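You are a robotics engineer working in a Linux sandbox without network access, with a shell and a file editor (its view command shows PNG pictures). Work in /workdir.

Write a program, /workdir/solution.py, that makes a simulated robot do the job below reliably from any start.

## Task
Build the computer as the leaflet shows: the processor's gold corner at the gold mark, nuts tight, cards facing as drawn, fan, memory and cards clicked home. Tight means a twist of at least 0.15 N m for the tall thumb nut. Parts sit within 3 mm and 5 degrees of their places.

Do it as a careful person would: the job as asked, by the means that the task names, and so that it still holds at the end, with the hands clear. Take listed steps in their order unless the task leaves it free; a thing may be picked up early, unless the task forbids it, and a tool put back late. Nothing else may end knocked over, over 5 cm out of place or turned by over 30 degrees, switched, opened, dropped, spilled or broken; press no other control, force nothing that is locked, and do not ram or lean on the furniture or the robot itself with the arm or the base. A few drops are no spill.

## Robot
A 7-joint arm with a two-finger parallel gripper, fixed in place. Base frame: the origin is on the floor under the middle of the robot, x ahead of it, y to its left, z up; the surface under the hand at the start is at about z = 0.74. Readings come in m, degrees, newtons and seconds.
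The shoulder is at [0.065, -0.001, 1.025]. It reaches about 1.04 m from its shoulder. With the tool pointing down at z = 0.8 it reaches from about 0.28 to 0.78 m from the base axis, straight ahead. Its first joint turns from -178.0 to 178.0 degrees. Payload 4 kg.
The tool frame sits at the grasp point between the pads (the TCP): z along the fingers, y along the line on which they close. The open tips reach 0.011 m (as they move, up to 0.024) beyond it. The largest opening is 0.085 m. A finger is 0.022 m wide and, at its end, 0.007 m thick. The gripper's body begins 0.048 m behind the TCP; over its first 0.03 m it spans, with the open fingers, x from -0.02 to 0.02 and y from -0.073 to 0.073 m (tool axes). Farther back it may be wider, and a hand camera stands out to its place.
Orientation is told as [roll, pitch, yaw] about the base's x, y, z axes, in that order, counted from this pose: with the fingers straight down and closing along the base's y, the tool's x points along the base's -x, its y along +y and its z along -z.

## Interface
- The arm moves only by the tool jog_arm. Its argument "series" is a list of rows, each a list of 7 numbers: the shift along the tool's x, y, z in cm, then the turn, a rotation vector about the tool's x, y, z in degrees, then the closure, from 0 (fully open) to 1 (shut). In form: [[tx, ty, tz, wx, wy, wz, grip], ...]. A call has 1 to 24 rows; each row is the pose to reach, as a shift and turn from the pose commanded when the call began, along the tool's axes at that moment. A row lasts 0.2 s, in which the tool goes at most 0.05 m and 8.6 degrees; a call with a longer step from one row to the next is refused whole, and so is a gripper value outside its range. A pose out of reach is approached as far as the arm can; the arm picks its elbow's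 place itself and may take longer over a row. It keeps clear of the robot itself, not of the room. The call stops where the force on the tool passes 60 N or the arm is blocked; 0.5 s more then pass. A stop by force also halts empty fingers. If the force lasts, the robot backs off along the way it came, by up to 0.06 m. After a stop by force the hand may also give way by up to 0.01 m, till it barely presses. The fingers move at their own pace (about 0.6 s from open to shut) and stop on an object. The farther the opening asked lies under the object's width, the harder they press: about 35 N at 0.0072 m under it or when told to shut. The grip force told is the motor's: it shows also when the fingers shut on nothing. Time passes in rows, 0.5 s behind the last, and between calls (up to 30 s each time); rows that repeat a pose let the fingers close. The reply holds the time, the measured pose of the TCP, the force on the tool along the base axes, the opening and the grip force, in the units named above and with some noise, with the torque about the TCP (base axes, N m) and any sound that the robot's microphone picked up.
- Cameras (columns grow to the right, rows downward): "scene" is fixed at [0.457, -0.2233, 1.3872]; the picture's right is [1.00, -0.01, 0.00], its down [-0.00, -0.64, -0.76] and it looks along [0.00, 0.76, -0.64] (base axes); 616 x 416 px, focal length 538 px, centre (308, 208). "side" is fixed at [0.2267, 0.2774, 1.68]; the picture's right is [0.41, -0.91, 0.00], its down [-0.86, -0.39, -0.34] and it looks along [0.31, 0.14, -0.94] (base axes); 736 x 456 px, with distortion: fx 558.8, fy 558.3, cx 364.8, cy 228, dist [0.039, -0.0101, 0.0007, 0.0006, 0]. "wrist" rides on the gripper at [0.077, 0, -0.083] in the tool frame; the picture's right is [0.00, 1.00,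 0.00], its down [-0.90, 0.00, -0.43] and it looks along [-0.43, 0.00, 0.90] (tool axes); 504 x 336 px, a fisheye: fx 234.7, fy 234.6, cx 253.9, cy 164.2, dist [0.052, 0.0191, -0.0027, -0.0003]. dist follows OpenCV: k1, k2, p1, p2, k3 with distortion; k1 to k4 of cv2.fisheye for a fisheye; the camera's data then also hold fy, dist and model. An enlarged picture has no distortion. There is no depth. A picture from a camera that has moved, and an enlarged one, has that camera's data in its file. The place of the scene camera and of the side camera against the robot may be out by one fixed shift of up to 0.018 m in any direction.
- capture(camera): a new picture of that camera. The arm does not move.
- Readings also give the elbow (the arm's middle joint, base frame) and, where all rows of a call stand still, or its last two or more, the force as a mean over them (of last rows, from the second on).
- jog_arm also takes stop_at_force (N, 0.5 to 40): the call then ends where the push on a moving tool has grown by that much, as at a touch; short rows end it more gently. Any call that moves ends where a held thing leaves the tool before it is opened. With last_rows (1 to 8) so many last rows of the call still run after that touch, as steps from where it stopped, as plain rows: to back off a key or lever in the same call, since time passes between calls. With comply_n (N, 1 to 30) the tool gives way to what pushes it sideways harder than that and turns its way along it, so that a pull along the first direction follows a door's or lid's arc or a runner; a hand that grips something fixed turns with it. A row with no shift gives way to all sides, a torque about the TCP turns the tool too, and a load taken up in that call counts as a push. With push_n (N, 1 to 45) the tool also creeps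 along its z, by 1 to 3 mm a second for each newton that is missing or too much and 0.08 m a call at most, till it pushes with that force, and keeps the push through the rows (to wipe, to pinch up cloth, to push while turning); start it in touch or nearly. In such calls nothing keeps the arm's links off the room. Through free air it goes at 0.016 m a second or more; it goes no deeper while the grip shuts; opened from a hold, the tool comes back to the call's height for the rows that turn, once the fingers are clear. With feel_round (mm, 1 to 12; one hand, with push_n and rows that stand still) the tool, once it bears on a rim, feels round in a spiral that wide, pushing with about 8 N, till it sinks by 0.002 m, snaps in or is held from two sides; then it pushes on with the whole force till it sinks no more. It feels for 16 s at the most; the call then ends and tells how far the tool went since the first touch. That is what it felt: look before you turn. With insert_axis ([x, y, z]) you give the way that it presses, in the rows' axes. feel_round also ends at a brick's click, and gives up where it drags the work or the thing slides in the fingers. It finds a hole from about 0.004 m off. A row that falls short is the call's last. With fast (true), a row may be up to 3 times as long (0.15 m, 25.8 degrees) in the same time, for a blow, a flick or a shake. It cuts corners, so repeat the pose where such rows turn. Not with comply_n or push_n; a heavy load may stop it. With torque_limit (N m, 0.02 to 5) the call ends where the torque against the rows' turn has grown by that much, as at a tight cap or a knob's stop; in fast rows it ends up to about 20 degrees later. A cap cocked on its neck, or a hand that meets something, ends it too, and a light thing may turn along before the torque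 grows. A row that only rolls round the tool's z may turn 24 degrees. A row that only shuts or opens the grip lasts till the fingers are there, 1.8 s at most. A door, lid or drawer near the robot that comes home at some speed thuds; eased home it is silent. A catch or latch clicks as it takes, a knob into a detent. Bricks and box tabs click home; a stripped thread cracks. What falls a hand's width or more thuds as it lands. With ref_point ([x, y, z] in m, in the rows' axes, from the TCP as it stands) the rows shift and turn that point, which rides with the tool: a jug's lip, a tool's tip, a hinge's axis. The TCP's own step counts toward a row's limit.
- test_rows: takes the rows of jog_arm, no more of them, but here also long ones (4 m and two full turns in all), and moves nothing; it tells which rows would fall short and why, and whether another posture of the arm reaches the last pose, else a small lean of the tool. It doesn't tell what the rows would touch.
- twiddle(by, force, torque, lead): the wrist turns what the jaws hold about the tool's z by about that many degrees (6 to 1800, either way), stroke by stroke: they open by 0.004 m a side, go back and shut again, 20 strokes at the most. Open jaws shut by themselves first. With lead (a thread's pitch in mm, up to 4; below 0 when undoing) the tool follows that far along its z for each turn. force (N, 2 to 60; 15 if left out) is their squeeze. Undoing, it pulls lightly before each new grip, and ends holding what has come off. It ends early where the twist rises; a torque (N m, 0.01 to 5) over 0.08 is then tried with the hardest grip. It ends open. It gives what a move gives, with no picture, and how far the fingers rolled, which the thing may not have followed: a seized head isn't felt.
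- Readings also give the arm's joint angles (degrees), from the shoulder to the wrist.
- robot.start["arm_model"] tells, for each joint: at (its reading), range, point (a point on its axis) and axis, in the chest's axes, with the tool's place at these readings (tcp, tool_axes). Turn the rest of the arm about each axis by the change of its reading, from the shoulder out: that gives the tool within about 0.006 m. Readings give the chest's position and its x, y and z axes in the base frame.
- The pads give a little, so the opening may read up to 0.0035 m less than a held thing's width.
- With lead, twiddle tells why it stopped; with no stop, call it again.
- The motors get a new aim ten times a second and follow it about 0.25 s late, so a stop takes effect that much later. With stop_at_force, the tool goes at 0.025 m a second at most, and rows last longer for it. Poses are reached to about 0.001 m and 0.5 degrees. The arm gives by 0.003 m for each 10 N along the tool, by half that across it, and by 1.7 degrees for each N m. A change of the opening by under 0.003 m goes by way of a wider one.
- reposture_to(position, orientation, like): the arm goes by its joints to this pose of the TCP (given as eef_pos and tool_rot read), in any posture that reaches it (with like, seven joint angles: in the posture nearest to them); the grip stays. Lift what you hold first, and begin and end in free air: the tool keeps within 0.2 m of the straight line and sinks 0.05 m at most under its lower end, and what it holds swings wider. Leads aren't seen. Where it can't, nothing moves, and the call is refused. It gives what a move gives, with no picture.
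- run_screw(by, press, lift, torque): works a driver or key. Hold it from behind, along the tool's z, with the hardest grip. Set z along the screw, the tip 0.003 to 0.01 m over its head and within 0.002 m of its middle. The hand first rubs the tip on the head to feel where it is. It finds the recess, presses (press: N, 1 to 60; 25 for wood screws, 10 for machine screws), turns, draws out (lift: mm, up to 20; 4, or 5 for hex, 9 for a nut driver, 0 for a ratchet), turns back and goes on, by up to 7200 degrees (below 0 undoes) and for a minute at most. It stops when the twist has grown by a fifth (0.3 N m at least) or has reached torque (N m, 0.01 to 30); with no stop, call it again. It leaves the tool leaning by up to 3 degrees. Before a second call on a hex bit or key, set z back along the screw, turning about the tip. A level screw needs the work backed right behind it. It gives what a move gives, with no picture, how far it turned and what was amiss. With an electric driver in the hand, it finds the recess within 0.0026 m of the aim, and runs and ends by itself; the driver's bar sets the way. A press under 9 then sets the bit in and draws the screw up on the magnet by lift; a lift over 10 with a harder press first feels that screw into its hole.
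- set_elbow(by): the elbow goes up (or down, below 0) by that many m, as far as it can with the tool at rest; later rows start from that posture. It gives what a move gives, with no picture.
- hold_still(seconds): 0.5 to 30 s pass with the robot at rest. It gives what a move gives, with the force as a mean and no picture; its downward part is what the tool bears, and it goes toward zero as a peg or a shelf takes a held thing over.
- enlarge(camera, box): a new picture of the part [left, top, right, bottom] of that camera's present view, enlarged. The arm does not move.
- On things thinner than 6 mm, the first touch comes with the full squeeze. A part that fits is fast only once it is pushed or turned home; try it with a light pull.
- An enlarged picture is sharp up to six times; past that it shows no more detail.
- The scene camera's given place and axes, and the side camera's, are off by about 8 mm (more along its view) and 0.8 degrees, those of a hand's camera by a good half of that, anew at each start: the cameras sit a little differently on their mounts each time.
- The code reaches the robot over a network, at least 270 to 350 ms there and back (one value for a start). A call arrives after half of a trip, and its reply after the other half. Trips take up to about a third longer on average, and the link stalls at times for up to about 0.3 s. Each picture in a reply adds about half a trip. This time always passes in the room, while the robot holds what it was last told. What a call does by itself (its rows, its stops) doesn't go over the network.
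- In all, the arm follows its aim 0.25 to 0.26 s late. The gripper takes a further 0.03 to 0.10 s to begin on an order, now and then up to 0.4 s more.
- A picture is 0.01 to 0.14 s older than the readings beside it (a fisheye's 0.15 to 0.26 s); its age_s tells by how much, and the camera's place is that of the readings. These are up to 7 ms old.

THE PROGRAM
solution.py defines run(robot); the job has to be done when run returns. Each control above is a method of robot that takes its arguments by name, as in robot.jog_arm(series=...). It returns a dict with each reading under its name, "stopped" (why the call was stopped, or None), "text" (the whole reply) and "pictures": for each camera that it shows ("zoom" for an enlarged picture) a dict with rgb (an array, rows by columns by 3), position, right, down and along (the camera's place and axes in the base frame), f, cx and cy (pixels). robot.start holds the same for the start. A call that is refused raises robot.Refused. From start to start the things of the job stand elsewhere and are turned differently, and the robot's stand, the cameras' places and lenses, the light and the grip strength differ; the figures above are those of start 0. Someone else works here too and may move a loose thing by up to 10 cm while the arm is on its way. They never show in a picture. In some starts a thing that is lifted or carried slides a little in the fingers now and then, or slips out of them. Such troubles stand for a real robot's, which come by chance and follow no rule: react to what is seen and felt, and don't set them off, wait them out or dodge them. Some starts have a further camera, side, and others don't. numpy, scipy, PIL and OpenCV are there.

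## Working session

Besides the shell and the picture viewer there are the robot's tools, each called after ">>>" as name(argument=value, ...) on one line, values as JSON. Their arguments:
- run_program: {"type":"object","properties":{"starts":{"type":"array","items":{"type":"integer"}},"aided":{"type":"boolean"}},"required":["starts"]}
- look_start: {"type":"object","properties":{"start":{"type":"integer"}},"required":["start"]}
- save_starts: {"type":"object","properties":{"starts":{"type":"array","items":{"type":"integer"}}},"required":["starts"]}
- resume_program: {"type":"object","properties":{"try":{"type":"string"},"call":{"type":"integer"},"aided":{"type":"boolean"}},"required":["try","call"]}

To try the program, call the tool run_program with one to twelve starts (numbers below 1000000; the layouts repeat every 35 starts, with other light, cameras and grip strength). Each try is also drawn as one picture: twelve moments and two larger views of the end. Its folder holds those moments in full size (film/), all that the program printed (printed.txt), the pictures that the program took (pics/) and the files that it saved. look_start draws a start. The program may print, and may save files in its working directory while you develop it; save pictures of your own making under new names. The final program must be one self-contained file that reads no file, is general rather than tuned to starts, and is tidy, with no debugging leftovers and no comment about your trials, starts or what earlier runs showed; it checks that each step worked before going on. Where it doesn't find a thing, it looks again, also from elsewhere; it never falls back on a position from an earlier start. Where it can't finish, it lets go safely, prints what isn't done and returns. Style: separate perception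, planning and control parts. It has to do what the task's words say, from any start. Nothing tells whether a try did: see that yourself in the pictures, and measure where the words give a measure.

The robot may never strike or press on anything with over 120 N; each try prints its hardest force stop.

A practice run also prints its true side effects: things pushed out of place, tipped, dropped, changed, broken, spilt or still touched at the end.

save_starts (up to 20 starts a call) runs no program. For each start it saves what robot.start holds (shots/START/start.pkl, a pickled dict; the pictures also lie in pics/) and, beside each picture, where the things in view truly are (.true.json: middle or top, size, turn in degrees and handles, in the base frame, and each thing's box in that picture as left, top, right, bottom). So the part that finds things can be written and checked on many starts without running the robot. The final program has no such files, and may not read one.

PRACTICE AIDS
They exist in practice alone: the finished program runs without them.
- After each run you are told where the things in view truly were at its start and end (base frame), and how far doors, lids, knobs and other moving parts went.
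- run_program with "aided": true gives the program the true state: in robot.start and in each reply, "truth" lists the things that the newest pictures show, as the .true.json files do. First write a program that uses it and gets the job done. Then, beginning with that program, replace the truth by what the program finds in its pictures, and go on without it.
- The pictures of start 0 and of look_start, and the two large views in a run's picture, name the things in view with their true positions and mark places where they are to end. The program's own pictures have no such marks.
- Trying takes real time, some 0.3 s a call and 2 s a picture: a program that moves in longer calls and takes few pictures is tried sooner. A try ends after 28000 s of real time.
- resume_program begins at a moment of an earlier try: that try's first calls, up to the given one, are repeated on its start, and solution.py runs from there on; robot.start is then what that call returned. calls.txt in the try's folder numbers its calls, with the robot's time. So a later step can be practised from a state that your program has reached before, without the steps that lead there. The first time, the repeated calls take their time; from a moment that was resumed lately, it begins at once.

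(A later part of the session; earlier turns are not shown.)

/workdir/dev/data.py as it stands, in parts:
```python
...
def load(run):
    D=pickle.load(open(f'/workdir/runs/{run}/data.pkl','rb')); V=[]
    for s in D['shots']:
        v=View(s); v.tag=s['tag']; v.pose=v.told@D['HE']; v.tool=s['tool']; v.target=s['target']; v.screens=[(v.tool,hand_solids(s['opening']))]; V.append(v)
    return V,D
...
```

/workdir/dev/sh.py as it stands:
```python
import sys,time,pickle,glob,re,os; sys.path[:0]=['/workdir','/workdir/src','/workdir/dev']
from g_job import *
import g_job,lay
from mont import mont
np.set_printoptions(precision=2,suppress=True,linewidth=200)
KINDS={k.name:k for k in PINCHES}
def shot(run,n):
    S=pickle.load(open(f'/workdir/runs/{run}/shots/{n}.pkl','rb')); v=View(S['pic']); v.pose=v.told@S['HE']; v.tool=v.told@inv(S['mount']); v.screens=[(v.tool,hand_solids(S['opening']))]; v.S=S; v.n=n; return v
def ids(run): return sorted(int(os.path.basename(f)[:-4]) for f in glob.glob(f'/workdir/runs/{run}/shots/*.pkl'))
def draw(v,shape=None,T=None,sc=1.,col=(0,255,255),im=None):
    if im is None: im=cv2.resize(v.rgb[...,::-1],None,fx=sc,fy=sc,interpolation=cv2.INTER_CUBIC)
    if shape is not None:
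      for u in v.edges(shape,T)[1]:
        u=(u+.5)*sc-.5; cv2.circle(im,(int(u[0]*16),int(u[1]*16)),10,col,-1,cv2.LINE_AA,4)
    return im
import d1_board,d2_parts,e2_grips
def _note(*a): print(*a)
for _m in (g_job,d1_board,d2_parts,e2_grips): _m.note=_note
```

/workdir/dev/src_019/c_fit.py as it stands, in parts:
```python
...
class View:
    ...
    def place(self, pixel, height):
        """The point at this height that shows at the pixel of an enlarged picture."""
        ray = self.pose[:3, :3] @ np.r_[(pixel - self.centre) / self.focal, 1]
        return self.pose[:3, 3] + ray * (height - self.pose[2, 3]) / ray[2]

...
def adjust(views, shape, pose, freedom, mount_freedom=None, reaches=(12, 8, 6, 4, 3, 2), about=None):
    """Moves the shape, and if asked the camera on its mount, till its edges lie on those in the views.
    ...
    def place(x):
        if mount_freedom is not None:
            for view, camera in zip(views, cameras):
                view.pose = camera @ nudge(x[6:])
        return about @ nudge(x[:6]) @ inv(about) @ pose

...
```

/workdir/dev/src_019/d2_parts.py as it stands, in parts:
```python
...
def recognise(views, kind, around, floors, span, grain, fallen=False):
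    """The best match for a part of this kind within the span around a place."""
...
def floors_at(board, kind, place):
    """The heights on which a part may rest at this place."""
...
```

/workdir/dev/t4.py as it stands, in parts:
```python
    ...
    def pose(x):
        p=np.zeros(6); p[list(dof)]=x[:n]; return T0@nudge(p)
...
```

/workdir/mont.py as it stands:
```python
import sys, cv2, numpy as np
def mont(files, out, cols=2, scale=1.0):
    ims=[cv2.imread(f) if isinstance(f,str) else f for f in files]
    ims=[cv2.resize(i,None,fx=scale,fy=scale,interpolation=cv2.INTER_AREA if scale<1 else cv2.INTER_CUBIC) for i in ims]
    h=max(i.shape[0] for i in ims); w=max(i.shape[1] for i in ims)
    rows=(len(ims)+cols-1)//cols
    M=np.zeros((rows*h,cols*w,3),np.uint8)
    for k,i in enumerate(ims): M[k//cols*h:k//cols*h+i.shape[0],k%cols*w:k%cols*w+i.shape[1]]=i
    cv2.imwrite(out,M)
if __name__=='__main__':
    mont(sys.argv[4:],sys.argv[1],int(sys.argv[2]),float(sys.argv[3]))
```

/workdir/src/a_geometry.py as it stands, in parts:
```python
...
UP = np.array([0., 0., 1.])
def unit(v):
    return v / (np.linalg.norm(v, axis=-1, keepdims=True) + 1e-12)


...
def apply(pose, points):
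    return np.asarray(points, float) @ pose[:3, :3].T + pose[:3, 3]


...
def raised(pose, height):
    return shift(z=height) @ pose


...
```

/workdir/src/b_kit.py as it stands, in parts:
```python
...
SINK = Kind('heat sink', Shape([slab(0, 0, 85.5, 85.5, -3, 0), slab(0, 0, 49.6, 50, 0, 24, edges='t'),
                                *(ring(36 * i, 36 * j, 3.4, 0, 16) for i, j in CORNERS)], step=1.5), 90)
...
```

```bash
cd /workdir && cat build.py src/a_geometry.py src/b_kit.py
```

```text
import glob,sys
dev='dev' in sys.argv; out=''
for f in sorted(glob.glob('/workdir/src/*.py')):
    s=open(f).read(); out+=('\n' if out else '')+s.split('#>>\n')[-1]
if dev: out+=''.join(open(f).read() for f in ['/workdir/dev/hooks.py',*sys.argv[2:]])
else: out=''.join(l for l in out.splitlines(True) if not l.rstrip().endswith('#dev'))
open('/workdir/solution.py','w').write(out); compile(out,'solution.py','exec'); print(len(out.splitlines()),'lines')
"""Builds the computer that the leaflet shows.

Lengths are in mm and angles in degrees. Poses are 4 x 4 matrices in the
robot's base frame. The file has five parts: geometry, the kit's shapes,
perception, planning and control; the job itself is at the end.
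"""
from dataclasses import dataclass
from functools import cache, cached_property

import cv2
import numpy as np
from scipy.optimize import least_squares
from scipy.spatial.transform import Rotation


class Setback(Exception):
    """A step did not work as expected; it may be tried again."""


# ---------------------------------------------------------------- geometry

UP = np.array([0., 0., 1.])


def unit(v):
    return v / (np.linalg.norm(v, axis=-1, keepdims=True) + 1e-12)


def wrap(angle, period=360):
    return (angle + period / 2) % period - period / 2


def frame(place=(0, 0, 0), axes=np.eye(3)):
    pose = np.eye(4)
    pose[:3, :3], pose[:3, 3] = axes, place
    return pose


def shift(x=0., y=0., z=0.):
    return frame((x, y, z))


def nudge(step):
    """The pose of a shift and a rotation vector; the inverse of gap."""
    return frame(step[:3], Rotation.from_rotvec(step[3:6], degrees=True).as_matrix())


def turn(axis, angle):
    return nudge([0, 0, 0, *(angle * np.eye(3)['xyz'.index(axis)])])


def inv(pose):
    return frame(-pose[:3, :3].T @ pose[:3, 3], pose[:3, :3].T)


def apply(pose, points):
    return np.asarray(points, float) @ pose[:3, :3].T + pose[:3, 3]


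def gap(a, b):
    """Shift and rotation vector from pose a to pose b, in the axes of a."""
    d = inv(a) @ b
    return np.r_[d[:3, 3], Rotation.from_matrix(d[:3, :3]).as_rotvec(degrees=True)]


def raised(pose, height):
    return shift(z=height) @ pose


def yaw_of(pose):
    return np.degrees(np.arctan2(pose[1, 0], pose[0, 0]))


def tilt_of(pose):
    return np.degrees(np.arccos(np.clip(pose[2, 2], -1, 1)))


def apart(a, b):
    """Level distance between two poses."""
    return np.linalg.norm(a[:2, 3] - b[:2, 3])


class Solid:
    """A convex prism along z, with the edges that a camera can make out.

    edges names them: t(op), b(ottom), s(ides). The sides of a smooth solid
    show only as its outline; rounding is the radius of the edges.
    """

    def __init__(self, outline, z0, z1, edges='tbs', smooth=False, rounding=0., hides=True):
        here = np.array(outline, float)
        count, there = len(here), np.roll(here, -1, 0)
        way = unit(there - here)
        side, up = np.c_[way[:, 1], -way[:, 0], np.zeros(count)], np.tile(UP, (count, 1))
        low, high = np.c_[here, np.full(count, z0)], np.c_[here, np.full(count, z1)]
        kinds = {'t': (high, np.roll(high, -1, 0), up, side, True),
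                 'b': (low, np.roll(low, -1, 0), -up, side, True),
                 's': (low, high, side, np.roll(side, 1, 0), not smooth)}
        self.edges = [(*kinds[k][:4], np.full(count, kinds[k][4]), np.full(count, rounding * kinds[k][4]))
                      for k in edges]
        self.normals = np.r_[side, [UP, -UP]]
        self.levels = np.r_[(side * low).sum(1), z1, -z0]
        self.corners, self.hides = np.r_[low, high], hides

    def blocks(self, eye, points, grown=-.05):
        """Which points the solid hides from the eye."""
        room = self.levels + grown - self.normals @ eye
        rate = (points - eye) @ self.normals.T
        reach = room / np.where(rate == 0, 1e-12, rate)
        enter, leave = np.where(rate < 0, reach, 0).max(1), np.where(rate >= 0, reach, 1).min(1)
        return np.maximum(enter, 0) < np.minimum(leave, 1)

    def lattice(self, step):
        """Points that fill the solid's bounding box."""
        axes = [np.linspace(low, high, int((high - low) / step) + 2)
                for low, high in zip(self.corners.min(0), self.corners.max(0))]
        return np.stack(np.meshgrid(*axes), -1).reshape(-1, 3)

    def distance(self, points):
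        """A lower bound of the distance to each point; negative inside."""
        return (points @ self.normals.T - self.levels).max(-1)


def box(x0, x1, y0, y1, z0, z1, **options):
    x0, x1, y0, y1 = *sorted((x0, x1)), *sorted((y0, y1))
    return Solid([(x0, y0), (x1, y0), (x1, y1), (x0, y1)], z0, z1, **options)


def slab(x, y, length, width, z0, z1, **options):
    return box(x - length / 2, x + length / 2, y - width / 2, y + width / 2, z0, z1, **options)


def cylinder(x, y, radius, z0, z1, facets=32, **options):
    a = np.arange(facets) * 2 * np.pi / facets
    return Solid(np.c_[x + radius * np.cos(a), y + radius * np.sin(a)], z0, z1, smooth=True, **options)


def ring(x, y, radius, z, facets=24):
    return cylinder(x, y, radius, z - .1, z, facets, edges='t', hides=False)


class Shape:
    """Solids together, with their edges cut into sample points."""

    def __init__(self, solids, step=1.):
        self.solids = solids
        start, end, face1, face2, sharp, rounding = (
            np.concatenate(column) for column in zip(*(e for s in solids for e in s.edges)))
        counts = np.maximum(1, np.linalg.norm(end - start, axis=1) // step).astype(int)
        edge = np.repeat(np.arange(len(counts)), counts)
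        share = np.concatenate([(np.arange(n) + .5) / n for n in counts])
        self.points = start[edge] + (end - start)[edge] * share[:, None]
        self.ways = unit(end - start)[edge]
        self.face1, self.face2 = face1[edge], face2[edge]
        self.sharp, self.rounding = sharp[edge], rounding[edge]
        self.corners = np.concatenate([s.corners for s in solids])
        self.middle = (self.corners.min(0) + self.corners.max(0)) / 2
        self.radius = np.linalg.norm(self.corners - self.middle, axis=1).max()

    def seen_from(self, eye):
        """The edge points that show from there, their directions, and which are outline."""
        sight = eye - self.points
        front1, front2 = (self.face1 * sight).sum(1) > 0, (self.face2 * sight).sum(1) > 0
        shown = (front1 != front2) | (front1 & front2 & self.sharp)
        for solid in self.solids:
            if solid.hides:
                shown[shown] = ~solid.blocks(eye, self.points[shown])
        outline, ways = (front1 != front2)[shown], self.ways[shown]
        corner, across = (self.face1 + self.face2)[shown], unit(np.cross(ways, sight[shown]))
        across *= np.sign((across * corner).sum(1))[:, None]
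        bulge = np.where(outline[:, None], across, unit(corner)) - corner
        return self.points[shown] + self.rounding[shown, None] * bulge, ways, outline
from a_geometry import *
#>>

# --------------------------------------------------------- the kit's shapes
# The board's frame lies under its middle, x along the card slots and y towards the socket.
# A part's frame lies in the middle of its top (the heat sink's: of its plate), a card's front is -y.

CORNERS = ((-1, -1), (1, -1), (1, 1), (-1, 1))
TABLE_TOP, BOARD_TOP, SLOT_TOP, STUD_TOP = -11., 18.2, 24.5, 37.
SOCKET = shift(0, 32)
STUDS = [SOCKET @ shift(36 * i, 36 * j) for i, j in CORNERS]
SLOTS = {  # colour: (x, y, length in x, length in y) of each slot, and its paint
    'white': ([(x, 32, 7.85, 70.4) for x in (-66, -90, 66, 90)], (190, 185, 165)),
    'red': ([(-40, -38, 76.3, 7.85)], (150, 25, 35)),
    'yellow': ([(-62, -72, 32.4, 7.85)], (170, 135, 30)),
    'blue': ([(66, -38, 24.3, 7.85)], (30, 70, 140)),
    'purple': ([(66, -72, 28.3, 7.85)], (80, 40, 120))}
BOARD = Shape([slab(0, 32, 46.7, 46.7, BOARD_TOP, 22.9, edges='t'),
               *(slab(*slot, BOARD_TOP, SLOT_TOP, edges='t') for slots, _ in SLOTS.values() for slot in slots),
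               slab(0, 0, 199.6, 175.6, 16.6, BOARD_TOP, edges='t'),
               slab(0, 0, 214.8, 189.8, 0, 10, edges='', rounding=1.5)], step=2.)
MAT = box(-280, 268, -190, 115, TABLE_TOP, 0, edges='t')
FITTINGS = Shape([MAT, *(cylinder(*stud[:2, 3], 3, BOARD_TOP, STUD_TOP, 8, edges='t') for stud in STUDS)])
BEHIND_MAT = shift(0, 150, TABLE_TOP) @ turn('x', -17)  # room is left there for the leaflet, which leans back
LEAFLET = Shape([box(-250, 300, 0, 150, 0, 340, edges='ts')], step=5.)


@dataclass(eq=False)
class Kind:
    """A kind of part."""
    name: str
    shape: Shape
    symmetry: float  # the least turn about z after which its outline is the same
    colour: tuple = None  # least hue, greatest hue, least saturation and least share of the outline
    body: Shape = None  # a card without its contacts
    holder: Shape = None  # the holder that a card comes in, in the card's frame
    tongue: float = 0.  # x of the middle of a card's contacts

    @property
    def height(self):
        return -(self.body or self.shape).corners[:, 2].min()

    @cached_property
    def in_holder(self):
        return self.holder and Shape(self.body.solids + self.holder.solids)


def card(name, colour, size, contacts, holder, fronts=(), tongue=0., rounding=0.):
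    length, thickness, height = size
    solids = [slab(0, 0, length, thickness, -height, 0, rounding=rounding),
              *(box(x0, x1, y, -thickness / 2, z0, z1, rounding=r) for x0, x1, y, z0, z1, r in fronts)]
    return Kind(name, Shape([*solids, slab(tongue, 0, contacts, 1.6, -height - 5, -height, edges='bs')]),
                360 if fronts else 180, colour, Shape(solids),
                Shape([slab(tongue, 0, *holder, -height - 6.5, -height, rounding=.6)]), tongue)


PROCESSOR = Kind('processor', Shape([slab(0, 0, 37.4, 37.4, -6.1, 0, rounding=.5)]), 90, (36, 60, .5, .02))
SINK = Kind('heat sink', Shape([slab(0, 0, 85.5, 85.5, -3, 0), slab(0, 0, 49.6, 50, 0, 24, edges='t'),
                                *(ring(36 * i, 36 * j, 3.4, 0, 16) for i, j in CORNERS)], step=1.5), 90)
NUT = Kind('thumb nut', Shape([cylinder(0, 0, 11.1, -11.8, 0), cylinder(0, 0, 4.9, -28, -11.8, edges='s'),
                               cylinder(0, 0, 6.1, -42.7, -28)]), 0)
FAN = Kind('fan', Shape([slab(0, 0, 50.1, 50.1, -15, 0, rounding=2.2), ring(0, 0, 22.9, -.4, 48),
                         ring(0, 0, 8.9, -.4)]), 90, (5, 32, .55, .15))
MEMORY = card('memory module', (155, 196, .42, .2), (67.7, 6, 25.5), 63, (77.2, 14.3), rounding=.9)
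BLUE = card('blue flash drive', (213, 232, .45, .4), (28, 8, 38.1), 17, (41, 24.3), rounding=.9)
RED = card('red graphics card', (-45, 8, .4, .3), (109.7, 1.6, 52), 69, (93, 24.3),
           [(-45.9, 49.9, -11.8, -52, -2.2, 1.8)], tongue=-6)
PURPLE = card('purple radio card', (238, 295, .3, .2), (29.8, 1.6, 32), 21, (45, 24.3),
              [(-8, 8, -4.8, -15, -3.1, .5), (-13, 13, -4.8, -32, -17.5, 0)])
YELLOW = card('yellow sound card', (25, 58, .48, .3), (79.8, 1.6, 40), 25, (49, 24.3),
              [(-25.8, 33.2, -4.8, -21.7, -2.4, .3), (-34.5, 34.5, -6.8, -39.2, -26.7, 0)], tongue=-12)


@dataclass(eq=False)
class Part:
    """A part where it was last seen. merit tells how well it matched."""
    kind: Kind
    pose: np.ndarray
    shape: Shape
    merit: float = 1.
    seated: bool = False

    @property
    def middle(self):
        return apply(self.pose, self.kind.shape.middle)


# The hand, in the tool's frame.
FLIP = frame(axes=np.diag([-1., 1., -1.]))
WIDEST = 85.3


def tip_depth(opening):
    """How far the finger tips reach beyond the tool's point."""
    return np.interp(opening, [0, 8.6, 21, 34, 42, 51, 68, 85], [24.3, 24.6, 24.4, 23.5, 22.6, 20.9, 17.1, 11.1])


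def hand_solids(opening, camera=False):
    tip, half = tip_depth(opening), opening / 2
    solids = [box(-38, 38, -45, 45, -260, -75), box(-20, 20, -73, 73, -80, -48)]
    for side in (-1, 1):
        solids += [box(-11, 11, side * half, side * (half + 7.5), tip - 38, tip),
                   box(-9, 9, side * half, side * (half + 13), tip - 38, tip - 6),
                   box(-15, 15, side * half, side * (half + 25), tip - 45, tip - 28),
                   box(-20, 20, side * (half - 8), side * (half / 2 + 46), -60, tip - 45)]
    return solids + [box(30, 97, -22, 22, -125, -70)] * camera
```

```bash
cd /workdir && cat exp/flat.py; cat dev/lay.py dev/mont.py dev/t19.py; ls runs | tail -50; cat runs/019_start1/log.txt | cut -c1-220 | head -120
```

```text
def run(robot):
    robot, arm, scout, hand = begin(robot)
    scout.find_board(); bench = scout.bench; B = bench.board
    kind, face = {0: (MEMORY, 0), 1: (MEMORY, 180), 2: (BLUE, 0), 5: (BLUE, 180), 35: (YELLOW, 0), 36: (YELLOW, 180), 37: (PURPLE, 0), 40: (PURPLE, 180), 70: (RED, 0), 71: (RED, 180)}[START]
    x, y = {MEMORY: (145, 65), BLUE: (220, -151), YELLOW: (187, -88), PURPLE: (135, -152), RED: (196, -29)}[kind]
    bench.parts = [Part(kind, B @ shift(x, y, 6.5 + kind.height), kind.in_holder)]
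    part = scout.find(kind)
    goal = B @ shift(-195, -95, 2) @ turn('x', 25) @ turn('z', face) @ shift(z=kind.height + 5)
    tr = bench.transfer(part, [(B @ shift(-195, -95, 7 + kind.height) @ turn('z', face), 0)])
    hand.take(tr); hand.lift(arm.pose[2, 3] + 120); hand.travel(raised(goal @ inv(tr.held), 80)); arm.move(goal @ inv(tr.held), step=10)
    arm.grip(60); hand.load = None; hand.rise()
    part.pose = B @ shift(-195, -115, 3) @ turn('x', 90) @ shift(*-kind.shape.middle); part.shape = kind.shape; bench.parts.append(part)
    L = np.ptp(kind.shape.corners[:, 0])
    for lean, dx in ((45, 0), (60, 0), (30, 0)):
        views = scout.close_views(part)
        seen = recognise(views, kind, part.middle, [B[2, 3]], 24, 2, fallen=True); seen.pose = adjust(views, kind.shape, seen.pose, (1, 1, 1, 2, 2, 2), reaches=(4, 3, 2))[0]
        part.pose = P = seen.pose; up = np.sign(P[2, 1])
        note('flat', kind.name, seen.merit, 'front up' if up < 0 else 'back up', (inv(B) @ P)[:3, :3].round(2).tolist(), 'low', apply(inv(B) @ P, kind.shape.corners)[:, 2].min())
        if kind is RED:
            s = -np.sign(P[:3, 0] @ arm.reach.outward(part.middle)); W = 57.; c = np.array([0., 0, -28.5]); axis = np.array([0., 0, 1]); head = np.array([s, 0., 0])
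        else:
            W = L; c = np.array([0., 0, -.4 * kind.height]); axis = np.array([1., 0, 0]); head = np.array([0., 0, 1])
        back = np.cos(np.radians(lean)) * np.array([0, up, 0]) + np.sin(np.radians(lean)) * head
        opts = [P @ frame(c, np.c_[np.cross(sg * axis, -back), sg * axis, -back]) for sg in (1, -1)]
        T = max(opts, key=lambda t: t[2, 0])
        corner = apply(T, [-11, 0, tip_depth(W)]); T = shift(*(apply(P, c) - corner)) @ T
        T = raised(T, B[2, 3] - apply(T, [-11, 0, tip_depth(W)])[2])
        op = min(W + 10, WIDEST); note('roll', arm.reach.roll(T), arm.reach.allows(T), W)
        hand.travel(raised(T, 15), op)
        arm.follow([raised(T, -7)], step=.4, stop_at_force=2)
        z = lambda w: apply(arm.pose, [-11, 0, tip_depth(w)])[2] - B[2, 3]
        note('floor', z(arm.opening), arm.force)
        floor = z(arm.opening); T = raised(T, floor + .2)
        arm.move(T, step=1); arm.jog([T] * 2); note('ready', z(W) - floor)
        arm.grip(W - 4); note('gentle', arm.opening, arm.squeeze, z(W) - floor, arm.force); arm.grip(0); note('grip', arm.opening, arm.squeeze, z(W) - floor, arm.force)
        scout.look(part.middle, kind.shape.radius + 15)
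        if arm.opening < W - 12:
            arm.grip(op); hand.rise(); continue
        held = inv(arm.pose) @ P; hand.load = Transfer(part, held, arm.opening, op, P); bench.parts.remove(part)
        def look(tag):
            v = scout.look(apply(arm.pose @ held, kind.shape.middle), kind.shape.radius + 15)
            f, _, sup = adjust([v], kind.shape, v.tool @ held, (2, 2, 2, 6, 6, 6), about=v.tool @ shift(z=tip_depth(W) - 4))
            note(tag, gap(v.tool @ held, f), sup, arm.opening)
        try:
            arm.move(raised(T, 60), step=4); look('lifted')
            way = np.cross(P[:3, :3] @ head, UP); R = nudge([0, 0, 0, *(90 * unit(way))]) @ frame(axes=P[:3, :3])
            U = shift(*(part.middle - apply(R, kind.shape.middle))) @ R; U = raised(U, B[2, 3] - apply(U, kind.shape.corners)[:, 2].min())
            TU = U @ inv(held); note('upright', 180 - tilt_of(TU), arm.reach.allows(TU), lowest(TU, W) - B[2, 3])
            arm.move(raised(TU, 40), step=8); look('turned')
            if lowest(TU, W) > B[2, 3] + 2:
                arm.move(raised(TU, 6), step=5); arm.follow([raised(TU, -4)], step=.5, stop_at_force=3); note('touch', gap(U, arm.pose @ held), arm.force)
                for f in (8, 25):
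                    hand.push(f, 12); note('push', f, gap(U, arm.pose @ held), arm.force); look('pushed')
                arm.move(raised(TU, 40), step=5)
            arm.move(raised(T, 40), step=8); arm.move(raised(T, 3), step=4)
        except Setback as e:
            note('SETBACK', e)
        arm.grip(op); hand.load = None; bench.parts.append(part); hand.rise()
import json,glob,numpy as np
def things(i):
    T={}
    for f in sorted(glob.glob(f'/workdir/shots/{i}/pics/*.true.json')):
        for t in json.load(open(f))['things']: T[(t['name'],tuple(t['centre']))]=t
    return list(T.values())
if __name__=='__main__':
  for i in range(35):
    T=things(i); b=[t for t in T if t['name']=='main board'][0]; c=np.array(b['centre'][:2]); a=np.radians(b['yaw']); R=np.array([[np.cos(a),-np.sin(a)],[np.sin(a),np.cos(a)]])
    r=lambda t: int(1000*np.hypot(t['centre'][0]-.062,t['centre'][1]))
    loc=lambda t: tuple((1000*R.T@(np.array(t['centre'][:2])-c)).round().astype(int).tolist())
    s=[t for t in T if t['name']=='heat sink']
    print(i,r(b),'sink',[(r(t),loc(t),t['tilt'],t['foot_top_z'][0]) for t in s],'nuts',[(r(t),*loc(t))+((t['tilt'],) if t['tilt'] else ()) for t in T if 'nut' in t['name']],'mem',max(r(t) for t in T if 'mem' in t['name']),'min',min(r(t) for t in T))
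from sh import *
ims=[]
K={0:MEMORY,1:MEMORY,2:BLUE,5:BLUE,35:YELLOW,36:YELLOW,37:PURPLE,40:PURPLE,70:RED,71:RED}
for s in (0,1,2,5,35,36,37,40,71):
    run=f'022_start{s}'; n=int(re.search(r'\[(\d+) \d+s\] flat',open(f'/workdir/runs/{run}/log.txt').read())[1]); V=[shot(run,n-2),shot(run,n)]; k=K[s]; B=V[0].S['board']
    t=min((t for t in V[0].S['truth'] if t['name']==k.name),key=lambda t:np.linalg.norm(1000*np.array(t['centre'])-apply(B,[-195,-115,0]))); m=1000*np.array(t['centre'])
    p=recognise(V,k,m,[B[2,3]],6,2,True); print(s,t,p.middle-m,tilt_of(p.pose),yaw_of(p.pose))
    v=V[0]; c=v.project(m); h=int(1.15*k.shape.radius*v.scale(m)); sc=500/(2*h)
    im=draw(v,k.shape,p.pose,sc); x,y=(c*sc).astype(int); im=cv2.copyMakeBorder(im,300,300,300,300,0); ims.append(im[y+50:y+550,x+50:x+550])
mont(ims,'/workdir/v/a.png',3,1)
005_start0
006_start0
007_start0
008_start0
009_start0
010_start0
011_start0
012_start0
013_start0
014_start0
015_start0
016_start0
017_start10
017_start11
017_start26
017_start3
018_start36
018_start40
018_start42
018_start51
018_start58
018_start59
018_start64
018_start68
019_start1
019_start12
019_start18
019_start4
020_start0
020_start11
020_start26
020_start27
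020_start3
020_start33
021_start1
021_start2
021_start27
021_start3
021_start4
021_start5
022_start0
022_start1
022_start2
022_start35
022_start36
022_start37
022_start40
022_start5
022_start70
022_start71
[28 47s] survey [('mem', 256, 65, 17, 0.85), ('mem', 145, 65, 20, 0.81), ('mem', 219, 65, 18, 0.8), ('mem', 182, 65, 17, 0.79), ('red', 196, -28, 33, 0.84), ('blu', 219, -151, 24, 0.78), ('yel', 187, -88, 26, 0.84), ('pu
[28 47s] == processor
[32 58s] measure processor 0.96 [ 0.3 -0.   0.2] 0.00
[37 68s] hover [ 0.4  0.1  0.  -0.   0.   0. ] 0.72 [0.8]
[39 72s] grip [-0.3  0.1  0.4  0.   0.1 -0.1] [-0.3  0.   0.2  0.   0.2 -0.1] 37.50 43.40 [0.  0.1 0.2]
[40 72s]   truth proces [0.1 0.1 0.3] tilt 1
[40 72s] slip [ 0.7 -0.2 -0.3  0.   0.  -0. ] 0.83
[45 84s]   truth proces [-0.1  0.5  0.1] tilt 1
[45 84s] slip [ 1.5  0.  -1.6  0.   0.5 -0. ] 0.85
[46 84s]   truth proces [-0.1  0.5  1.1] tilt 1
[46 84s] board [ 0.3 -0.   0. ] 1.00
[48 90s] touch [-0.4 -0.1  0.3 -0.1  0.  -0.3] [ 0.8 -0.7  1. ] stopped in row 17: the force on the tool changed by as much as was asked; the commanded pose now lies on the row's line, as far along as the tool got
[55 102s] inspect processor [-0.2 -0.3  1.2  1.  -1.7 -0.3] 0.96
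[55 102s] == heat sink
[59 110s] measure heat sink 0.74 [ 0.3 -0.1  0.1] 7.11
[64 119s] hover [-0.2  0.  -0.   0.   0.  -0.1] 0.88 [0.8]
[66 125s] grip [-0.2 -0.1  0.1 -0.1  0.  -0. ] [ 0.3 -0.2 -0.6  0.3  0.2 -0.1] 54.70 43.90 [ 0.2 -0.   0.2]
[67 125s]   truth heat s [ 0.2  0.3 -2. ] tilt 7
[67 125s] slip [-1.  -0.1  1.  -0.   1.9  0. ] 0.79
[72 139s]   truth heat s [ 0.1  0.5 -2.6] tilt 0
[72 139s] slip [-0.6  0.1 -0.2 -0.  -0.   0. ] 0.82
[73 139s]   truth heat s [-0.  -0.2 -1.4] tilt 0
[73 139s] board [-0.1 -0.3 -0. ] 0.79
[76 150s] touch [-0.   0.2  0.2  0.1 -0.1 -0. ] [ 0.2 -0.2  0. ] stopped in row 7: the force on the tool changed by as much as was asked; the commanded pose now lies on the row's line, as far along as the tool got
[83 162s] inspect heat sink [ 0.3  0.3  0.5 -0.1  0.2 -0.1] 0.75
[83 162s] == thumb nut
[87 169s] measure thumb nut 0.84 [ 0.1 -0.2 -1.3] 0.00
[90 175s] hover [-0.3 -0.6  0.   0.  -0.   0.2] 0.66 [0.9]
[92 179s] grip [ 0.   0.   0.6 -0.   0.3  0.2] [-0.5 -0.  -0.1 -0.  -0.2 -0.2] 21.90 43.60 [0.1 0.  0.4]
[93 179s]   truth tall t [-0.8  0.1 -2.1] tilt 1
[93 179s] slip [-1.1 -0.1 -0.6 -0.  -0.2 -0. ] 0.55
[98 190s]   truth tall t [-0.8  0.7 -2. ] tilt 1
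[98 190s] slip [-0.7 -0.  -1.1 -0.   0.1 -0. ] 0.47
[99 190s]   truth tall t [-0.1 -0.  -2. ] tilt 1
[99 190s] board [-0.1  0.7 -0. ] 0.97
[101 196s] touch [-0.3  0.1  3.6 -0.4  0.3 -0.1] [-0.4  0.1  1.1] stopped in row 16: the force on the tool changed by as much as was asked; the commanded pose now lies on the row's line, as far along as the tool got
[102 257s] twiddle [ 0.  -0.2 15.9] 179.29 920.00 None
[104 328s] twiddle [-0.3 -0.5 14.5] 179.08 930.00 None
[106 369s]   stopped twiddle the twist at the wrist rose to the torque asked for
[106 369s] twiddle [-0.5 -0.6 12.2] 179.36 352.00 the twist at the wrist rose to the torque asked for
[113 382s] inspect thumb nut [-1.  -0.7 -0.8  0.1  0.2 -0. ] 0.84
[113 382s] == thumb nut
[117 389s] measure thumb nut 0.88 [ 0.4  0.1 -0. ] 0.00
[120 394s] hover [-0.5 -0.3  0.   0.  -0.   0.1] 0.82 [0.9]
[122 399s] grip [-0.5  0.5 -0.3 -0.   0.2  0.1] [-0.4  0.4 -0.6  0.1  0.3  0.1] 22.00 43.60 [ 0.  -0.1  0.6]
[123 399s]   truth tall t [ 0.2  0.3 -1.6] tilt 0
[123 399s] slip [-0.  -0.2 -0.3  0.   0.1 -0. ] 0.83
[128 410s]   truth tall t [ 0.3 -0.2 -0.9] tilt 0
[128 410s] slip [ 0.2 -0.2 -0.7  0.  -0.  -0. ] 0.85
[129 410s]   truth tall t [ 0.3 -0.2 -1.9] tilt 0
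[129 410s] board [-0.5 -0.3  0. ] 0.97
[131 417s] touch [-0.  -0.1  3.7  0.2 -0.3  0.1] [ 0.6 -0.7 -0.7] stopped in row 18: the force on the tool changed by as much as was asked; the commanded pose now lies on the row's line, as far along as the tool got
[132 478s] twiddle [ 0.2  0.6 17.2] 179.15 910.00 None
[134 549s] twiddle [-0.6  0.5 14.3] 179.09 920.00 None
[136 590s]   stopped twiddle the twist at the wrist rose to the torque asked for
[136 590s] twiddle [-0.2 -0.5 13.2] 179.72 341.00 the twist at the wrist rose to the torque asked for
[143 603s] inspect thumb nut [-0.4  0.3 -1.2  0.2 -0.1 -0. ] 0.83
[143 603s] == thumb nut
[147 610s] measure thumb nut 0.85 [-0.1 -0.2 -1.6] 0.00
[150 616s] hover [-0.2 -0.5  0.   0.  -0.   0.1] 0.74 [0.9]
[152 620s] grip [-0.3 -0.   0.1  0.2  0.1  0.1] [-0.1 -0.2 -0.4  0.2  0.1 -0.4] 21.90 43.90 [-0.   0.1  0.1]
[153 620s]   truth tall t [ 0.5  0.4 -2.2] tilt 1
[153 620s] slip [-0.  -0.1 -0.7 -0.  -0.1 -0. ] 0.59
[158 631s]   truth tall t [ 1.4  1.1 -1.3] tilt 1
[158 631s] slip [ 0.  -0.1 -0.7 -0.  -0.7 -0. ] 0.58
[159 631s]   truth tall t [ 0.7  0.4 -1.3] tilt 1
[159 631s] board [-0.4  0.1  0.1] 0.89
[161 638s] touch [ 0.5 -0.2  3.5  0.1  0.   0. ] [ 0.1 -0.8  0.8] stopped in row 21: the force on the tool changed by as much as was asked; the commanded pose now lies on the row's line, as far along as the tool got
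[162 700s] twiddle [ 0.5  0.3 16.4] 179.59 930.00 None
[164 772s] twiddle [ 0.5  0.  14.4] 179.90 920.00 None
[166 812s]   stopped twiddle the twist at the wrist rose to the torque asked for
[166 812s] twiddle [ 0.5 -0.5 13.2] 179.68 352.00 the twist at the wrist rose to the torque asked for
[173 826s] inspect thumb nut [ 0.5 -0.  -0.3 -0.1  0.2 -0. ] 0.82
[173 826s] == thumb nut
[177 833s] measure thumb nut 0.87 [-0.1  0.8  1.9] 0.00
[180 839s] hover [-0.1 -0.1 -0.  -0.  -0.  -0. ] 0.78 [0.9]
[182 844s] grip [-0.  -0.1  0.2  0.3 -0.1 -0.3] [ 0.2 -0.1 -0.3  0.3 -0.1 -0.3] 21.70 43.90 [ 0.2 -0.3  0.1]
[183 844s]   truth tall t [ 0.3  0.8 -1. ] tilt 1
[183 844s] slip [-0.3 -0.1  0.5 -0.   0.1  0. ] 0.62
[188 855s]   truth tall t [ 0.4  0.3 -0.9] tilt 1
[188 855s] slip [-0.4 -0.1  0.6  0.  -0.7  0. ] 0.57
[189 855s]   truth tall t [ 0.4  0.3 -0.9] tilt 1
[189 855s] board [ 0.3 -0.1  0. ] 0.95
[191 861s] touch [-0.1 -0.   4.8  0.4 -0.  -0.3] [-0.1  0.6 -0.7] stopped in row 14: the force on the tool changed by as much as was asked; the commanded pose now lies on the row's line, as far along as the tool got
[192 921s] twiddle [ 0.2 -0.1 17.7] 179.29 900.00 None
[194 994s] twiddle [-0.1  0.4 17. ] 179.90 920.00 None
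[196 1042s]   stopped twiddle the twist at the wrist rose to the torque asked for
[196 1042s] twiddle [-0.1  0.4 16.5] 178.88 393.00 the twist at the wrist rose to the torque asked for
[203 1053s] inspect thumb nut [-0.2  0.  -0.6 -0.3 -0.1 -0. ] 0.86
[203 1053s] == fan
[207 1060s] measure fan 0.87 [-0.5 -0.6 -0.5] 0.00
[212 1070s] hover [-1.2 -0.3  0.   0.  -0.  -0. ] 0.71 [0.9]
[214 1076s] grip [-0.4  0.2  0.1 -0.1 -0.   0.2] [ 0.3 -0.3 -0.5  0.1 -0.  -0.1] 50.20 43.30 [ 0.4 -0.5  1.4]
[215 1076s]   truth orange [ 0.2 -0.4 -1.6] tilt 0
[215 1076s] slip [-0.7 -0.2  0.1 -0.   0.9  0. ] 0.74
[220 1086s]   truth orange [ 0.9  0.3 -0.5] tilt 0
[220 1086s] slip [-0.6 -0.2  0.3  0.   0.1  0. ] 0.73
[221 1086s]   truth orange [ 0.9  0.3 -1.5] tilt 0
[221 1086s] board [-0.1  0.2  0.1] 0.84
[223 1094s]   heard snap
[223 1094s] touch [-0.1 -0.6 -0.8 -0.2 -0.   0. ] [ 1.1 -1.4 -0.9] stopped in row 21: the force on the tool changed by as much as was asked; the commanded pose now lies on the row's line, as far along as the tool got
[224 1098s] push [-0.1 -0.6 -0.8 -0.2 -0.   0. ] [-1.1 -2.  24.5] None None
[231 1110s] inspect fan [ 0.4  0.2 -0.7 -2.3  3.5  0.1] 0.91
[231 1110s] == memory module
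[235 1117s] measure memory module 0.91 [-0.1 -0.  -0.4] 0.00
[238 1123s] hover [-0.1  0.  -0.  -0.  -0.   0. ] 0.89 [0.8]
[240 1128s] grip [-0.2 -0.3  0.8  0.1  0.3 -0.1] [-0.1 -0.2  0.8  0.1  0.3 -0. ] 5.70 42.30 [-0.1 -0.1  0.1]
[241 1128s]   truth memory [-0.  -0.5  2.8] tilt 1
[241 1128s] slip [ 0.7 -0.  -0.9  0.   0.9 -0. ] 0.83
[246 1139s]   truth memory [0.8 0.5 3.4] tilt 0
[246 1139s] slip [ 0.7 -0.2 -0.3 -0.   1.2 -0. ] 0.94
[247 1139s]   truth memory [ 0.1 -0.2  3.4] tilt 0
[247 1139s] board [-0.1  0.   0. ] 1.00
[249 1145s] touch [ 0.2 -0.4  5.1 -0.  -0.   0.1] [-0.2 -0.3  1. ] stopped in row 14: the force on the tool changed by as much as was asked; the commanded pose now lies on the row's line, as far along as the tool got
[250 1150s]   heard snap
[250 1150s] push [-0.1 -0.2  0.3 -0.2 -0.8  0.1] [-1.8 -2.1 27.9] snap None
[257 1162s] inspect memory module [ 0.4 -0.5 -0.5  1.2  0.1  0.1] 0.91
[257 1162s] == memory module
[261 1169s] measure memory module 0.90 [ 0.4 -0.2  1.2] 0.00
[264 1176s] hover [-0.3 -0.  -0.   0.   0.   0. ] 0.91 [0.8]cat: dev/mont.py: No such file or directory
```

```bash
cd /workdir && for s in 18 4; do echo == $s; grep -n -A6 -B6 "left the tool" runs/019_start$s/log.txt | cut -c1-260; done; sed -n 120,260p runs/019_start1/log.txt | grep -v truth | cut -c1-150
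```

```text
== 18
174-[363 1422s] == red graphics card
175-[367 1430s] measure red graphics card 0.94 [ 0.1  0.3 -0.4] 0.00
176-[370 1438s] hover [ 0.1  0.2 -0.  -0.  -0.   0.1] 0.95 [0.9]
177-[372 1444s] grip [-0.3 -0.5  0.7  0.2 -0.  -0. ] [-0.4 -0.4  0.4  0.2 -0.  -0. ] 12.20 29.60 [ 0.  -0.1 -0.2]
178-[373 1444s]   truth red gr [1.  0.2 2. ] tilt 0
179-[373 1444s] slip [ 0.5 -0.1  0.2 -0.  -0.8 -0. ] 0.91
180:[376 1449s]   stopped jog_arm stopped in row 1: the held thing left the tool; the commanded pose is now the measured one
181:[376 1449s] SETBACK the arm stopped on its way (stopped in row 1: the held thing left the tool; the commanded pose is now the measured one)
182-[377 1450s] == red graphics card
183-[381 1458s] measure red graphics card 0.35 [ -17.6  -13.7 -114.5] 85.57
184-[387 1472s] measure red graphics card 0.94 [ 1.2 -9.6 -6.8] 90.26
185-[389 1478s] regrasp 44 None
186-[389 1478s] SETBACK there is no way to take the red graphics card
187-[389 1478s] == red graphics card
== 4
194-[484 1672s] == red graphics card
195-[488 1679s] measure red graphics card 0.93 [ 0.2 -0.8  0.4] 0.00
196-[491 1684s] hover [-0.8  0.6 -0.  -0.  -0.  -0. ] 0.97 [0.9]
197-[493 1689s] grip [-0.2 -0.2  0.9 -0.1 -0.1 -0.1] [-0.1 -0.2  0.6 -0.1 -0.1 -0.1] 12.50 22.80 [-0.2 -0.2  0.4]
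198-[494 1689s]   truth red gr [-0.9  0.4  4.7] tilt 1
199-[494 1689s] slip [-1.3 -0.1  0.3 -0.  -0.8  0. ] 0.47
200:[498 1698s]   stopped jog_arm stopped in row 1: the held thing left the tool; the commanded pose is now the measured one
201:[498 1698s] SETBACK the arm stopped on its way (stopped in row 1: the held thing left the tool; the commanded pose is now the measured one)
202-[499 1699s] == red graphics card
203-[503 1706s] measure red graphics card 0.12 [-14.4 -10.4 -90.6] 85.43
204-[509 1722s] measure red graphics card 0.71 [ 3.2  1.3 -1. ] 93.03
205-[511 1728s] regrasp 37 None
206-[511 1728s] SETBACK there is no way to take the red graphics card
207-[511 1728s] == red graphics card
--
211-[517 1741s] == purple radio card
212-[521 1749s] measure purple radio card 0.77 [0.3 0.1 0.6] 0.00
213-[524 1757s] hover [-0.2  0.6 -0.  -0.  -0.  -0.2] 0.81 [0.8]
214-[526 1763s] grip [ 0.2 -0.4 -0.4 -0.2  0.2  0.4] [ 0.2 -0.4 -0.5 -0.2  0.2  0.3] 5.60 21.10 [-0.1  0.3  0.1]
215-[527 1763s]   truth purple [-0.6  0.2  4.7] tilt 2
216-[527 1763s] slip [-0.8  0.2 -0.1 -0.  -0.1  0. ] 0.43
217:[529 1766s]   stopped jog_arm stopped in row 1: the held thing left the tool; the commanded pose is now the measured one
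218:[529 1766s] SETBACK the arm stopped on its way (stopped in row 1: the held thing left the tool; the commanded pose is now the measured one)
219-[532 1772s] == purple radio card
220-[536 1778s] measure purple radio card 0.58 [  2.2  -5.7 -39.5] 86.64
221-[538 1783s] regrasp 37 None
222-[538 1783s] SETBACK there is no way to take the purple radio card
223-[538 1783s] == purple radio card
224-[542 1792s] measure purple radio card 0.52 [-0.7 -0.8  0.1] 84.92
[264 1176s] hover [-0.3 -0.  -0.   0.   0.   0. ] 0.91 [0.8]
[266 1181s] grip [-0.4 -0.7  0.3  0.2  0.2 -0.1] [ 0.2  0.3 -0.9  0.2  0.1 -0.1] 5.70 42.20 [-0.7 -0.3  0.5]
[267 1181s] slip [0.5 0.1 0.5 0.  0.1 0. ] 0.78
[272 1191s] slip [ 0.8 -0.2 -0.5 -0.   1.  -0. ] 0.92
[273 1191s] board [-0.   0.3  0. ] 1.00
[275 1198s] touch [ 0.6 -0.5  4.   0.2 -0.1 -0.2] [-0.4 -1.   0.8] stopped in row 17: the force on the tool changed by as much as was asked; the comma
[276 1202s]   heard snap
[276 1202s] push [-0.2 -0.3 -1.3 -0.1 -0.9 -0.2] [-2.1 -1.2 27.8] snap None
[283 1215s] inspect memory module [ 0.3 -0.9  0.1  1.4 -0.1 -0.2] 0.92
[283 1215s] == memory module
[287 1221s] measure memory module 0.89 [0.1 0.1 1.6] 0.00
[290 1227s] hover [-0.1 -0.1 -0.   0.  -0.  -0. ] 0.82 [0.9]
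[292 1232s] grip [0.  0.  0.2 0.2 0.1 0.3] [ 0.1  0.1 -0.3  0.2  0.1  0.3] 6.30 42.50 [0.  0.2 0. ]
[293 1232s] slip [ 0.3  0.1  0.7  0.  -0.   0. ] 0.80
[298 1243s] slip [ 0.7 -0.2 -0.4 -0.   1.3 -0. ] 0.96
[299 1243s] board [-0.  -0.1  0. ] 0.86
[301 1250s] touch [-0.2 -0.2  5.2 -0.1  0.1  0.1] [-0.4  1.6  0.2] stopped in row 15: the force on the tool changed by as much as was asked; the comma
[302 1254s]   heard snap
[302 1254s] push [ 0.2 -0.1  0.  -0.4 -0.3  0.1] [-2.2 -1.6 28.2] snap None
[309 1267s] inspect memory module [-0.1 -0.2 -1.   0.6 -1.1 -0.1] 0.94
[309 1267s] == memory module
[313 1275s] measure memory module 0.90 [0.2 0.2 2.4] 0.00
[316 1282s] hover [ 0.  -0.1 -0.  -0.  -0.   0.1] 0.96 [0.8]
[318 1287s] grip [ 0.4  0.7 -0.   0.4  0.2  0.1] [ 0.6  0.9 -0.5  0.3  0.2  0.1] 6.10 42.50 [-0.1  0.2  0. ]
[319 1287s] slip [ 0.8 -0.1 -0.7  0.   0.1 -0. ] 0.75
[324 1298s] slip [ 0.6 -0.1 -0.9  0.   1.5 -0. ] 0.94
[325 1298s] board [-0.   0.2 -0. ] 0.75
[327 1305s] touch [ 0.2 -0.6  4.1 -0.1 -0.1  0.1] [0.1 0.8 0.5] stopped in row 16: the force on the tool changed by as much as was asked; the commande
[328 1309s]   heard snap
[328 1309s] push [-0.  -0.5 -0.5 -0.3 -0.9  0.1] [-2.6 -1.8 28.4] snap None
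[335 1322s] inspect memory module [ 0.4  0.  -0.8 -0.3 -0.   0.1] 0.94
[335 1322s] == blue flash drive
[339 1329s] measure blue flash drive 0.82 [1.1 0.3 1.3] 0.00
[342 1336s] hover [-0.1 -0.1  0.   0.   0.   0. ] 0.93 [0.8]
[344 1341s] grip [-0.3  0.2  0.2 -0.2  0.2  0.3] [-0.2  0.1 -0.1 -0.2  0.2  0.3] 8.00 44.40 [-0.2 -0.1  0. ]
[345 1341s] slip [ 0.4 -0.2 -0.   0.   0.4 -0. ] 0.68
[350 1352s] slip [ 0.4 -0.1 -0.2  0.   1.1 -0. ] 0.84
[351 1352s] board [ 0.6 -0.2  0. ] 0.90
[353 1359s] touch [-0.1  0.   4.3  0.1 -0.  -0. ] [0.1 0.6 0.8] stopped in row 14: the force on the tool changed by as much as was asked; the commande
[354 1363s]   heard snap
[354 1363s] push [ 0.2  0.1 -0.8  0.1  0.2 -0. ] [-2.1 -1.1 24.7] snap None
[361 1375s] inspect blue flash drive [-0.  -2.6 -1.   3.6  0.   0.1] 0.87
[361 1375s] == red graphics card
[365 1382s] measure red graphics card 0.93 [-0.1  0.1 -0.9] 0.00
[368 1387s] hover [ 0.3  0.   0.   0.   0.  -0.1] 0.93 [0.9]
[370 1392s] grip [ 0.5 -0.2  0.9 -0.2 -0.2  0. ] [ 0.8 -0.4 -0.6 -0.1 -0.1  0. ] 12.30 44.00 [ 0.3  0.5 -0.2]
[371 1392s] slip [ 0.3 -0.4 -0.8 -0.   0.9 -0. ] 0.75
[376 1404s] slip [ 0.5 -0.3 -1.6 -0.   0.8 -0. ] 0.75
[377 1404s] board [0.2 0.  0. ] 1.00
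[379 1410s] touch [ 0.4  0.1  3.6  0.  -0.  -0.4] [0.3 0.2 0.3] stopped in row 17: the force on the tool changed by as much as was asked; the commande
[380 1415s]   heard snap
[380 1415s] push [-0.8 -0.5 -1.1  0.6 -0.4 -0.3] [-2.1 -1.2 23.8] snap None
[387 1427s] inspect red graphics card [-0.4 -2.3  0.   3.  -0.7 -0.2] 0.81
[387 1427s] == purple radio card
[391 1434s] measure purple radio card 0.83 [ 0.2  0.1 -0.5] 0.00
[394 1439s] hover [-0.1  0.2  0.   0.   0.  -0. ] 0.85 [0.8]
[396 1444s] grip [-0.1  0.1  0.  -0.1 -0.   0.1] [-0.1  0.3 -0.1 -0.1 -0.   0.1] 5.60 42.30 [ 0.  -0.2 -0. ]
[397 1444s] slip [ 0.3 -0.1  0.1  0.   0.1 -0. ] 0.45
[402 1455s] slip [ 0.4 -0.3 -0.1  0.  -0.1 -0. ] 0.73
[403 1455s] board [-0.2  0.1  0. ] 0.91
[405 1462s] touch [ 0.4 -0.   3.7  0.  -0.1  0.1] [-0.6 -0.6  0.8] stopped in row 17: the force on the tool changed by as much as was asked; the comma
[406 1466s]   heard snap
[406 1466s] push [-0.1  0.3 -1.   0.6 -0.2  0.1] [-2.2 -1.6 24.5] snap None
[413 1478s] inspect purple radio card [-0.1 -0.8  0.2  2.3 -0.2  0.2] 0.50
[413 1478s] == yellow sound card
[417 1485s] measure yellow sound card 0.91 [-0.1 -0.  -0.9] 0.00
[420 1490s] hover [-0.4  0.1  0.  -0.   0.  -0. ] 0.93 [0.8]
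[422 1495s] grip [-0.2 -0.2  0.5  0.   0.2 -0.1] [-0.2 -0.2  0.3  0.   0.2 -0.1] 5.40 42.10 [0.2 0.2 0.2]
[423 1495s] slip [ 0.6 -0.2 -1.2 -0.   0.9  0. ] 0.92
[428 1506s] slip [ 0.9 -0.2 -1.4 -0.   0.2 -0. ] 0.86
[429 1506s] board [-0.6  0.   0. ] 0.97
[431 1514s] touch [-0.3  0.2  3.8  0.  -0.  -0.2] [0.1 0.4 0.3] stopped in row 17: the force on the tool changed by as much as was asked; the commande
[432 1518s]   heard snap
[432 1518s] push [ 0.1  0.  -1.3  0.3  0.1 -0.1] [-1.8 -1.6 24.4] snap None
[439 1530s] inspect yellow sound card [ 0.  -0.9 -1.   0.9  0.2 -0.1] 0.84
```

View /workdir/start0/pics/000_scene.png

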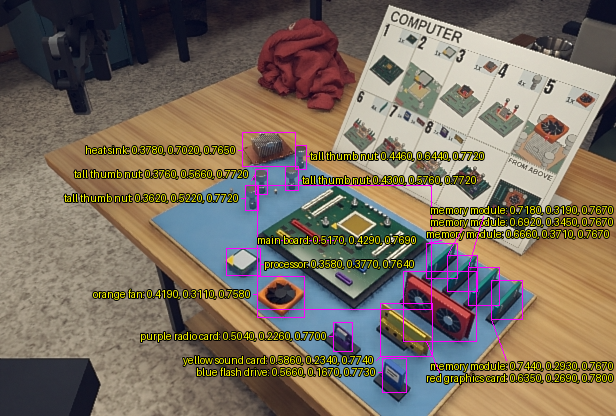

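```bash
cd /workdir && ls runs/019_start1 | head -20; ls runs/019_start1/film | head -30; cat runs/019_start1/printed.txt; for f in runs/019_start1/*.json; do echo $f; head -c 1500 $f; done; cat mont.py 2>/dev/null || find . -name mont.py; python - <<'E'
import pickle,glob
S=pickle.load(open(sorted(glob.glob('/workdir/runs/019_start1/shots/43*.pkl'))[-1],'rb'))
for t in S['truth'][:4]: print(t)
E
```

```text
calls.txt
film
film.png
log.txt
pics
printed.txt
shots
solution.py
00_0s.png
01_19s.png
02_60s.png
03_90s.png
04_119s.png
05_158s.png
06_369s.png
07_549s.png
08_772s.png
09_994s.png
10_1359s.png
11_1531s.png
time 1530.1 calls 439 cpu 26
runs/019_start1/*.json
import sys, cv2, numpy as np
def mont(files, out, cols=2, scale=1.0):
    ims=[cv2.imread(f) if isinstance(f,str) else f for f in files]
    ims=[cv2.resize(i,None,fx=scale,fy=scale,interpolation=cv2.INTER_AREA if scale<1 else cv2.INTER_CUBIC) for i in ims]
    h=max(i.shape[0] for i in ims); w=max(i.shape[1] for i in ims)
    rows=(len(ims)+cols-1)//cols
    M=np.zeros((rows*h,cols*w,3),np.uint8)
    for k,i in enumerate(ims): M[k//cols*h:k//cols*h+i.shape[0],k%cols*w:k%cols*w+i.shape[1]]=i
    cv2.imwrite(out,M)
if __name__=='__main__':
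    mont(sys.argv[4:],sys.argv[1],int(sys.argv[2]),float(sys.argv[3]))
{'name': 'main board', 'centre': [0.484, 0.337, 0.769], 'size': [0.215, 0.19, 0.037], 'yaw': -45.0, 'tilt': 0, 'foot_top_z': [0.751, 0.788]}
{'name': 'processor', 'centre': [0.506, 0.359, 0.774], 'size': [0.038, 0.038, 0.006], 'yaw': -45.0, 'tilt': 0, 'foot_top_z': [0.771, 0.777]}
{'name': 'heat sink', 'centre': [0.507, 0.359, 0.793], 'size': [0.086, 0.086, 0.031], 'yaw': -45.0, 'tilt': 0, 'foot_top_z': [0.778, 0.809]}
{'name': 'tall thumb nut', 'centre': [0.558, 0.36, 0.802], 'size': [0.022, 0.022, 0.043], 'yaw': 115.0, 'tilt': 0, 'foot_top_z': [0.781, 0.824]}head: cannot open 'runs/019_start1/*.json' for reading: No such file or directory
```

```bash
cd /workdir && cat > dev/t20.py <<'E'
from sh import *
import collections
R=collections.defaultdict(list)
for run in sorted(os.listdir('/workdir/runs')):
    if run<'019' or not os.path.exists(f'/workdir/runs/{run}/log.txt') or run in('019_start18','019_start4'): continue
    for m in re.finditer(r'\[(\d+) \d+s\] measure (.*?) (\d\.\d\d) .*\] (\S+)',open(f'/workdir/runs/{run}/log.txt').read()):
        n=int(m[1]); k=KINDS[m[2]]
        if float(m[4])>1 or float(m[3])<.6 or k is SINK: continue
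        try: V=[shot(run,n-2),shot(run,n)]
        except Exception: continue
        S=V[0].S; B=S['board']
        if not S['truth']: continue
        c=V[0].place(V[0].centre*0+V[0].size/2,B[2,3]+15)
        ts=[t for t in S['truth'] if k.name.split()[-1] in t['name'] and k.name.split()[0] in t['name']]
        t=min(ts,key=lambda t:np.linalg.norm(1000*np.array(t['centre'])-c)); tc=1000*np.array(t['centre'])
        fl=floors_at(B,k,tc)
        p=recognise(V,k,tc,fl,4,2)
        lows=apply(p.pose,p.shape.corners)[:,2].min(); f=fl[np.argmin(abs(fl-lows))]
        q=adjust(V,p.shape,raised(p.pose,f-lows),(3,3,0,0,0,4 if k.symmetry else 0),reaches=(6,4,3,2))[0]
        o=np.r_[unit((tc-V[0].pose[:3,3]+tc-V[1].pose[:3,3])[:2]),0]; A=np.array([o,np.cross(UP,o),UP])
        R[k.name].append(np.r_[A@(p.middle-tc),A@(apply(q,k.shape.middle)-tc),lows-f])
for k,v in R.items(): print(k,len(v),np.mean(v,0),np.std(v,0))
v=V[0]; print(np.degrees(np.arccos(-unit(tc-v.pose[:3,3])[2])))
E
cd dev && time python t20.py
```

```text
processor 24 [ 0.13 -0.24 -0.04  0.13 -0.25  0.08 -0.12] [0.4  0.36 0.46 0.4  0.36 0.24 0.44]
thumb nut 22 [-0.15 -0.18 -0.33 -0.26 -0.15  0.37 -0.69] [0.4  0.32 0.54 0.4  0.33 0.16 0.5 ]
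fan 2 [-0.29 -0.4  -0.56 -0.34 -0.58  0.44 -1.  ] [0.61 0.23 0.01 0.73 0.2  0.04 0.05]
memory module 10 [ 0.14 -0.38  0.45  0.13 -0.34  0.72 -0.27] [0.25 0.34 0.56 0.29 0.32 0.07 0.55]
blue flash drive 4 [ 0.1  -0.27  0.37  0.08 -0.25  0.8  -0.44] [0.04 0.18 0.21 0.08 0.17 0.22 0.33]
red graphics card 4 [ 0.19 -0.59  0.4   0.13 -0.59  1.09 -0.69] [0.32 0.32 0.7  0.27 0.33 0.17 0.54]
purple radio card 4 [-0.18 -0.09  0.28 -0.29 -0.07  0.97 -0.7 ] [0.33 0.33 0.12 0.33 0.34 0.05 0.15]
yellow sound card 4 [-0.21  0.4   0.31 -0.31  0.46  0.93 -0.62] [0.23 0.43 0.55 0.24 0.42 0.15 0.44]
12.529152899243769
real	0m15.506s
user	0m15.215s
sys	0m0.208s
```

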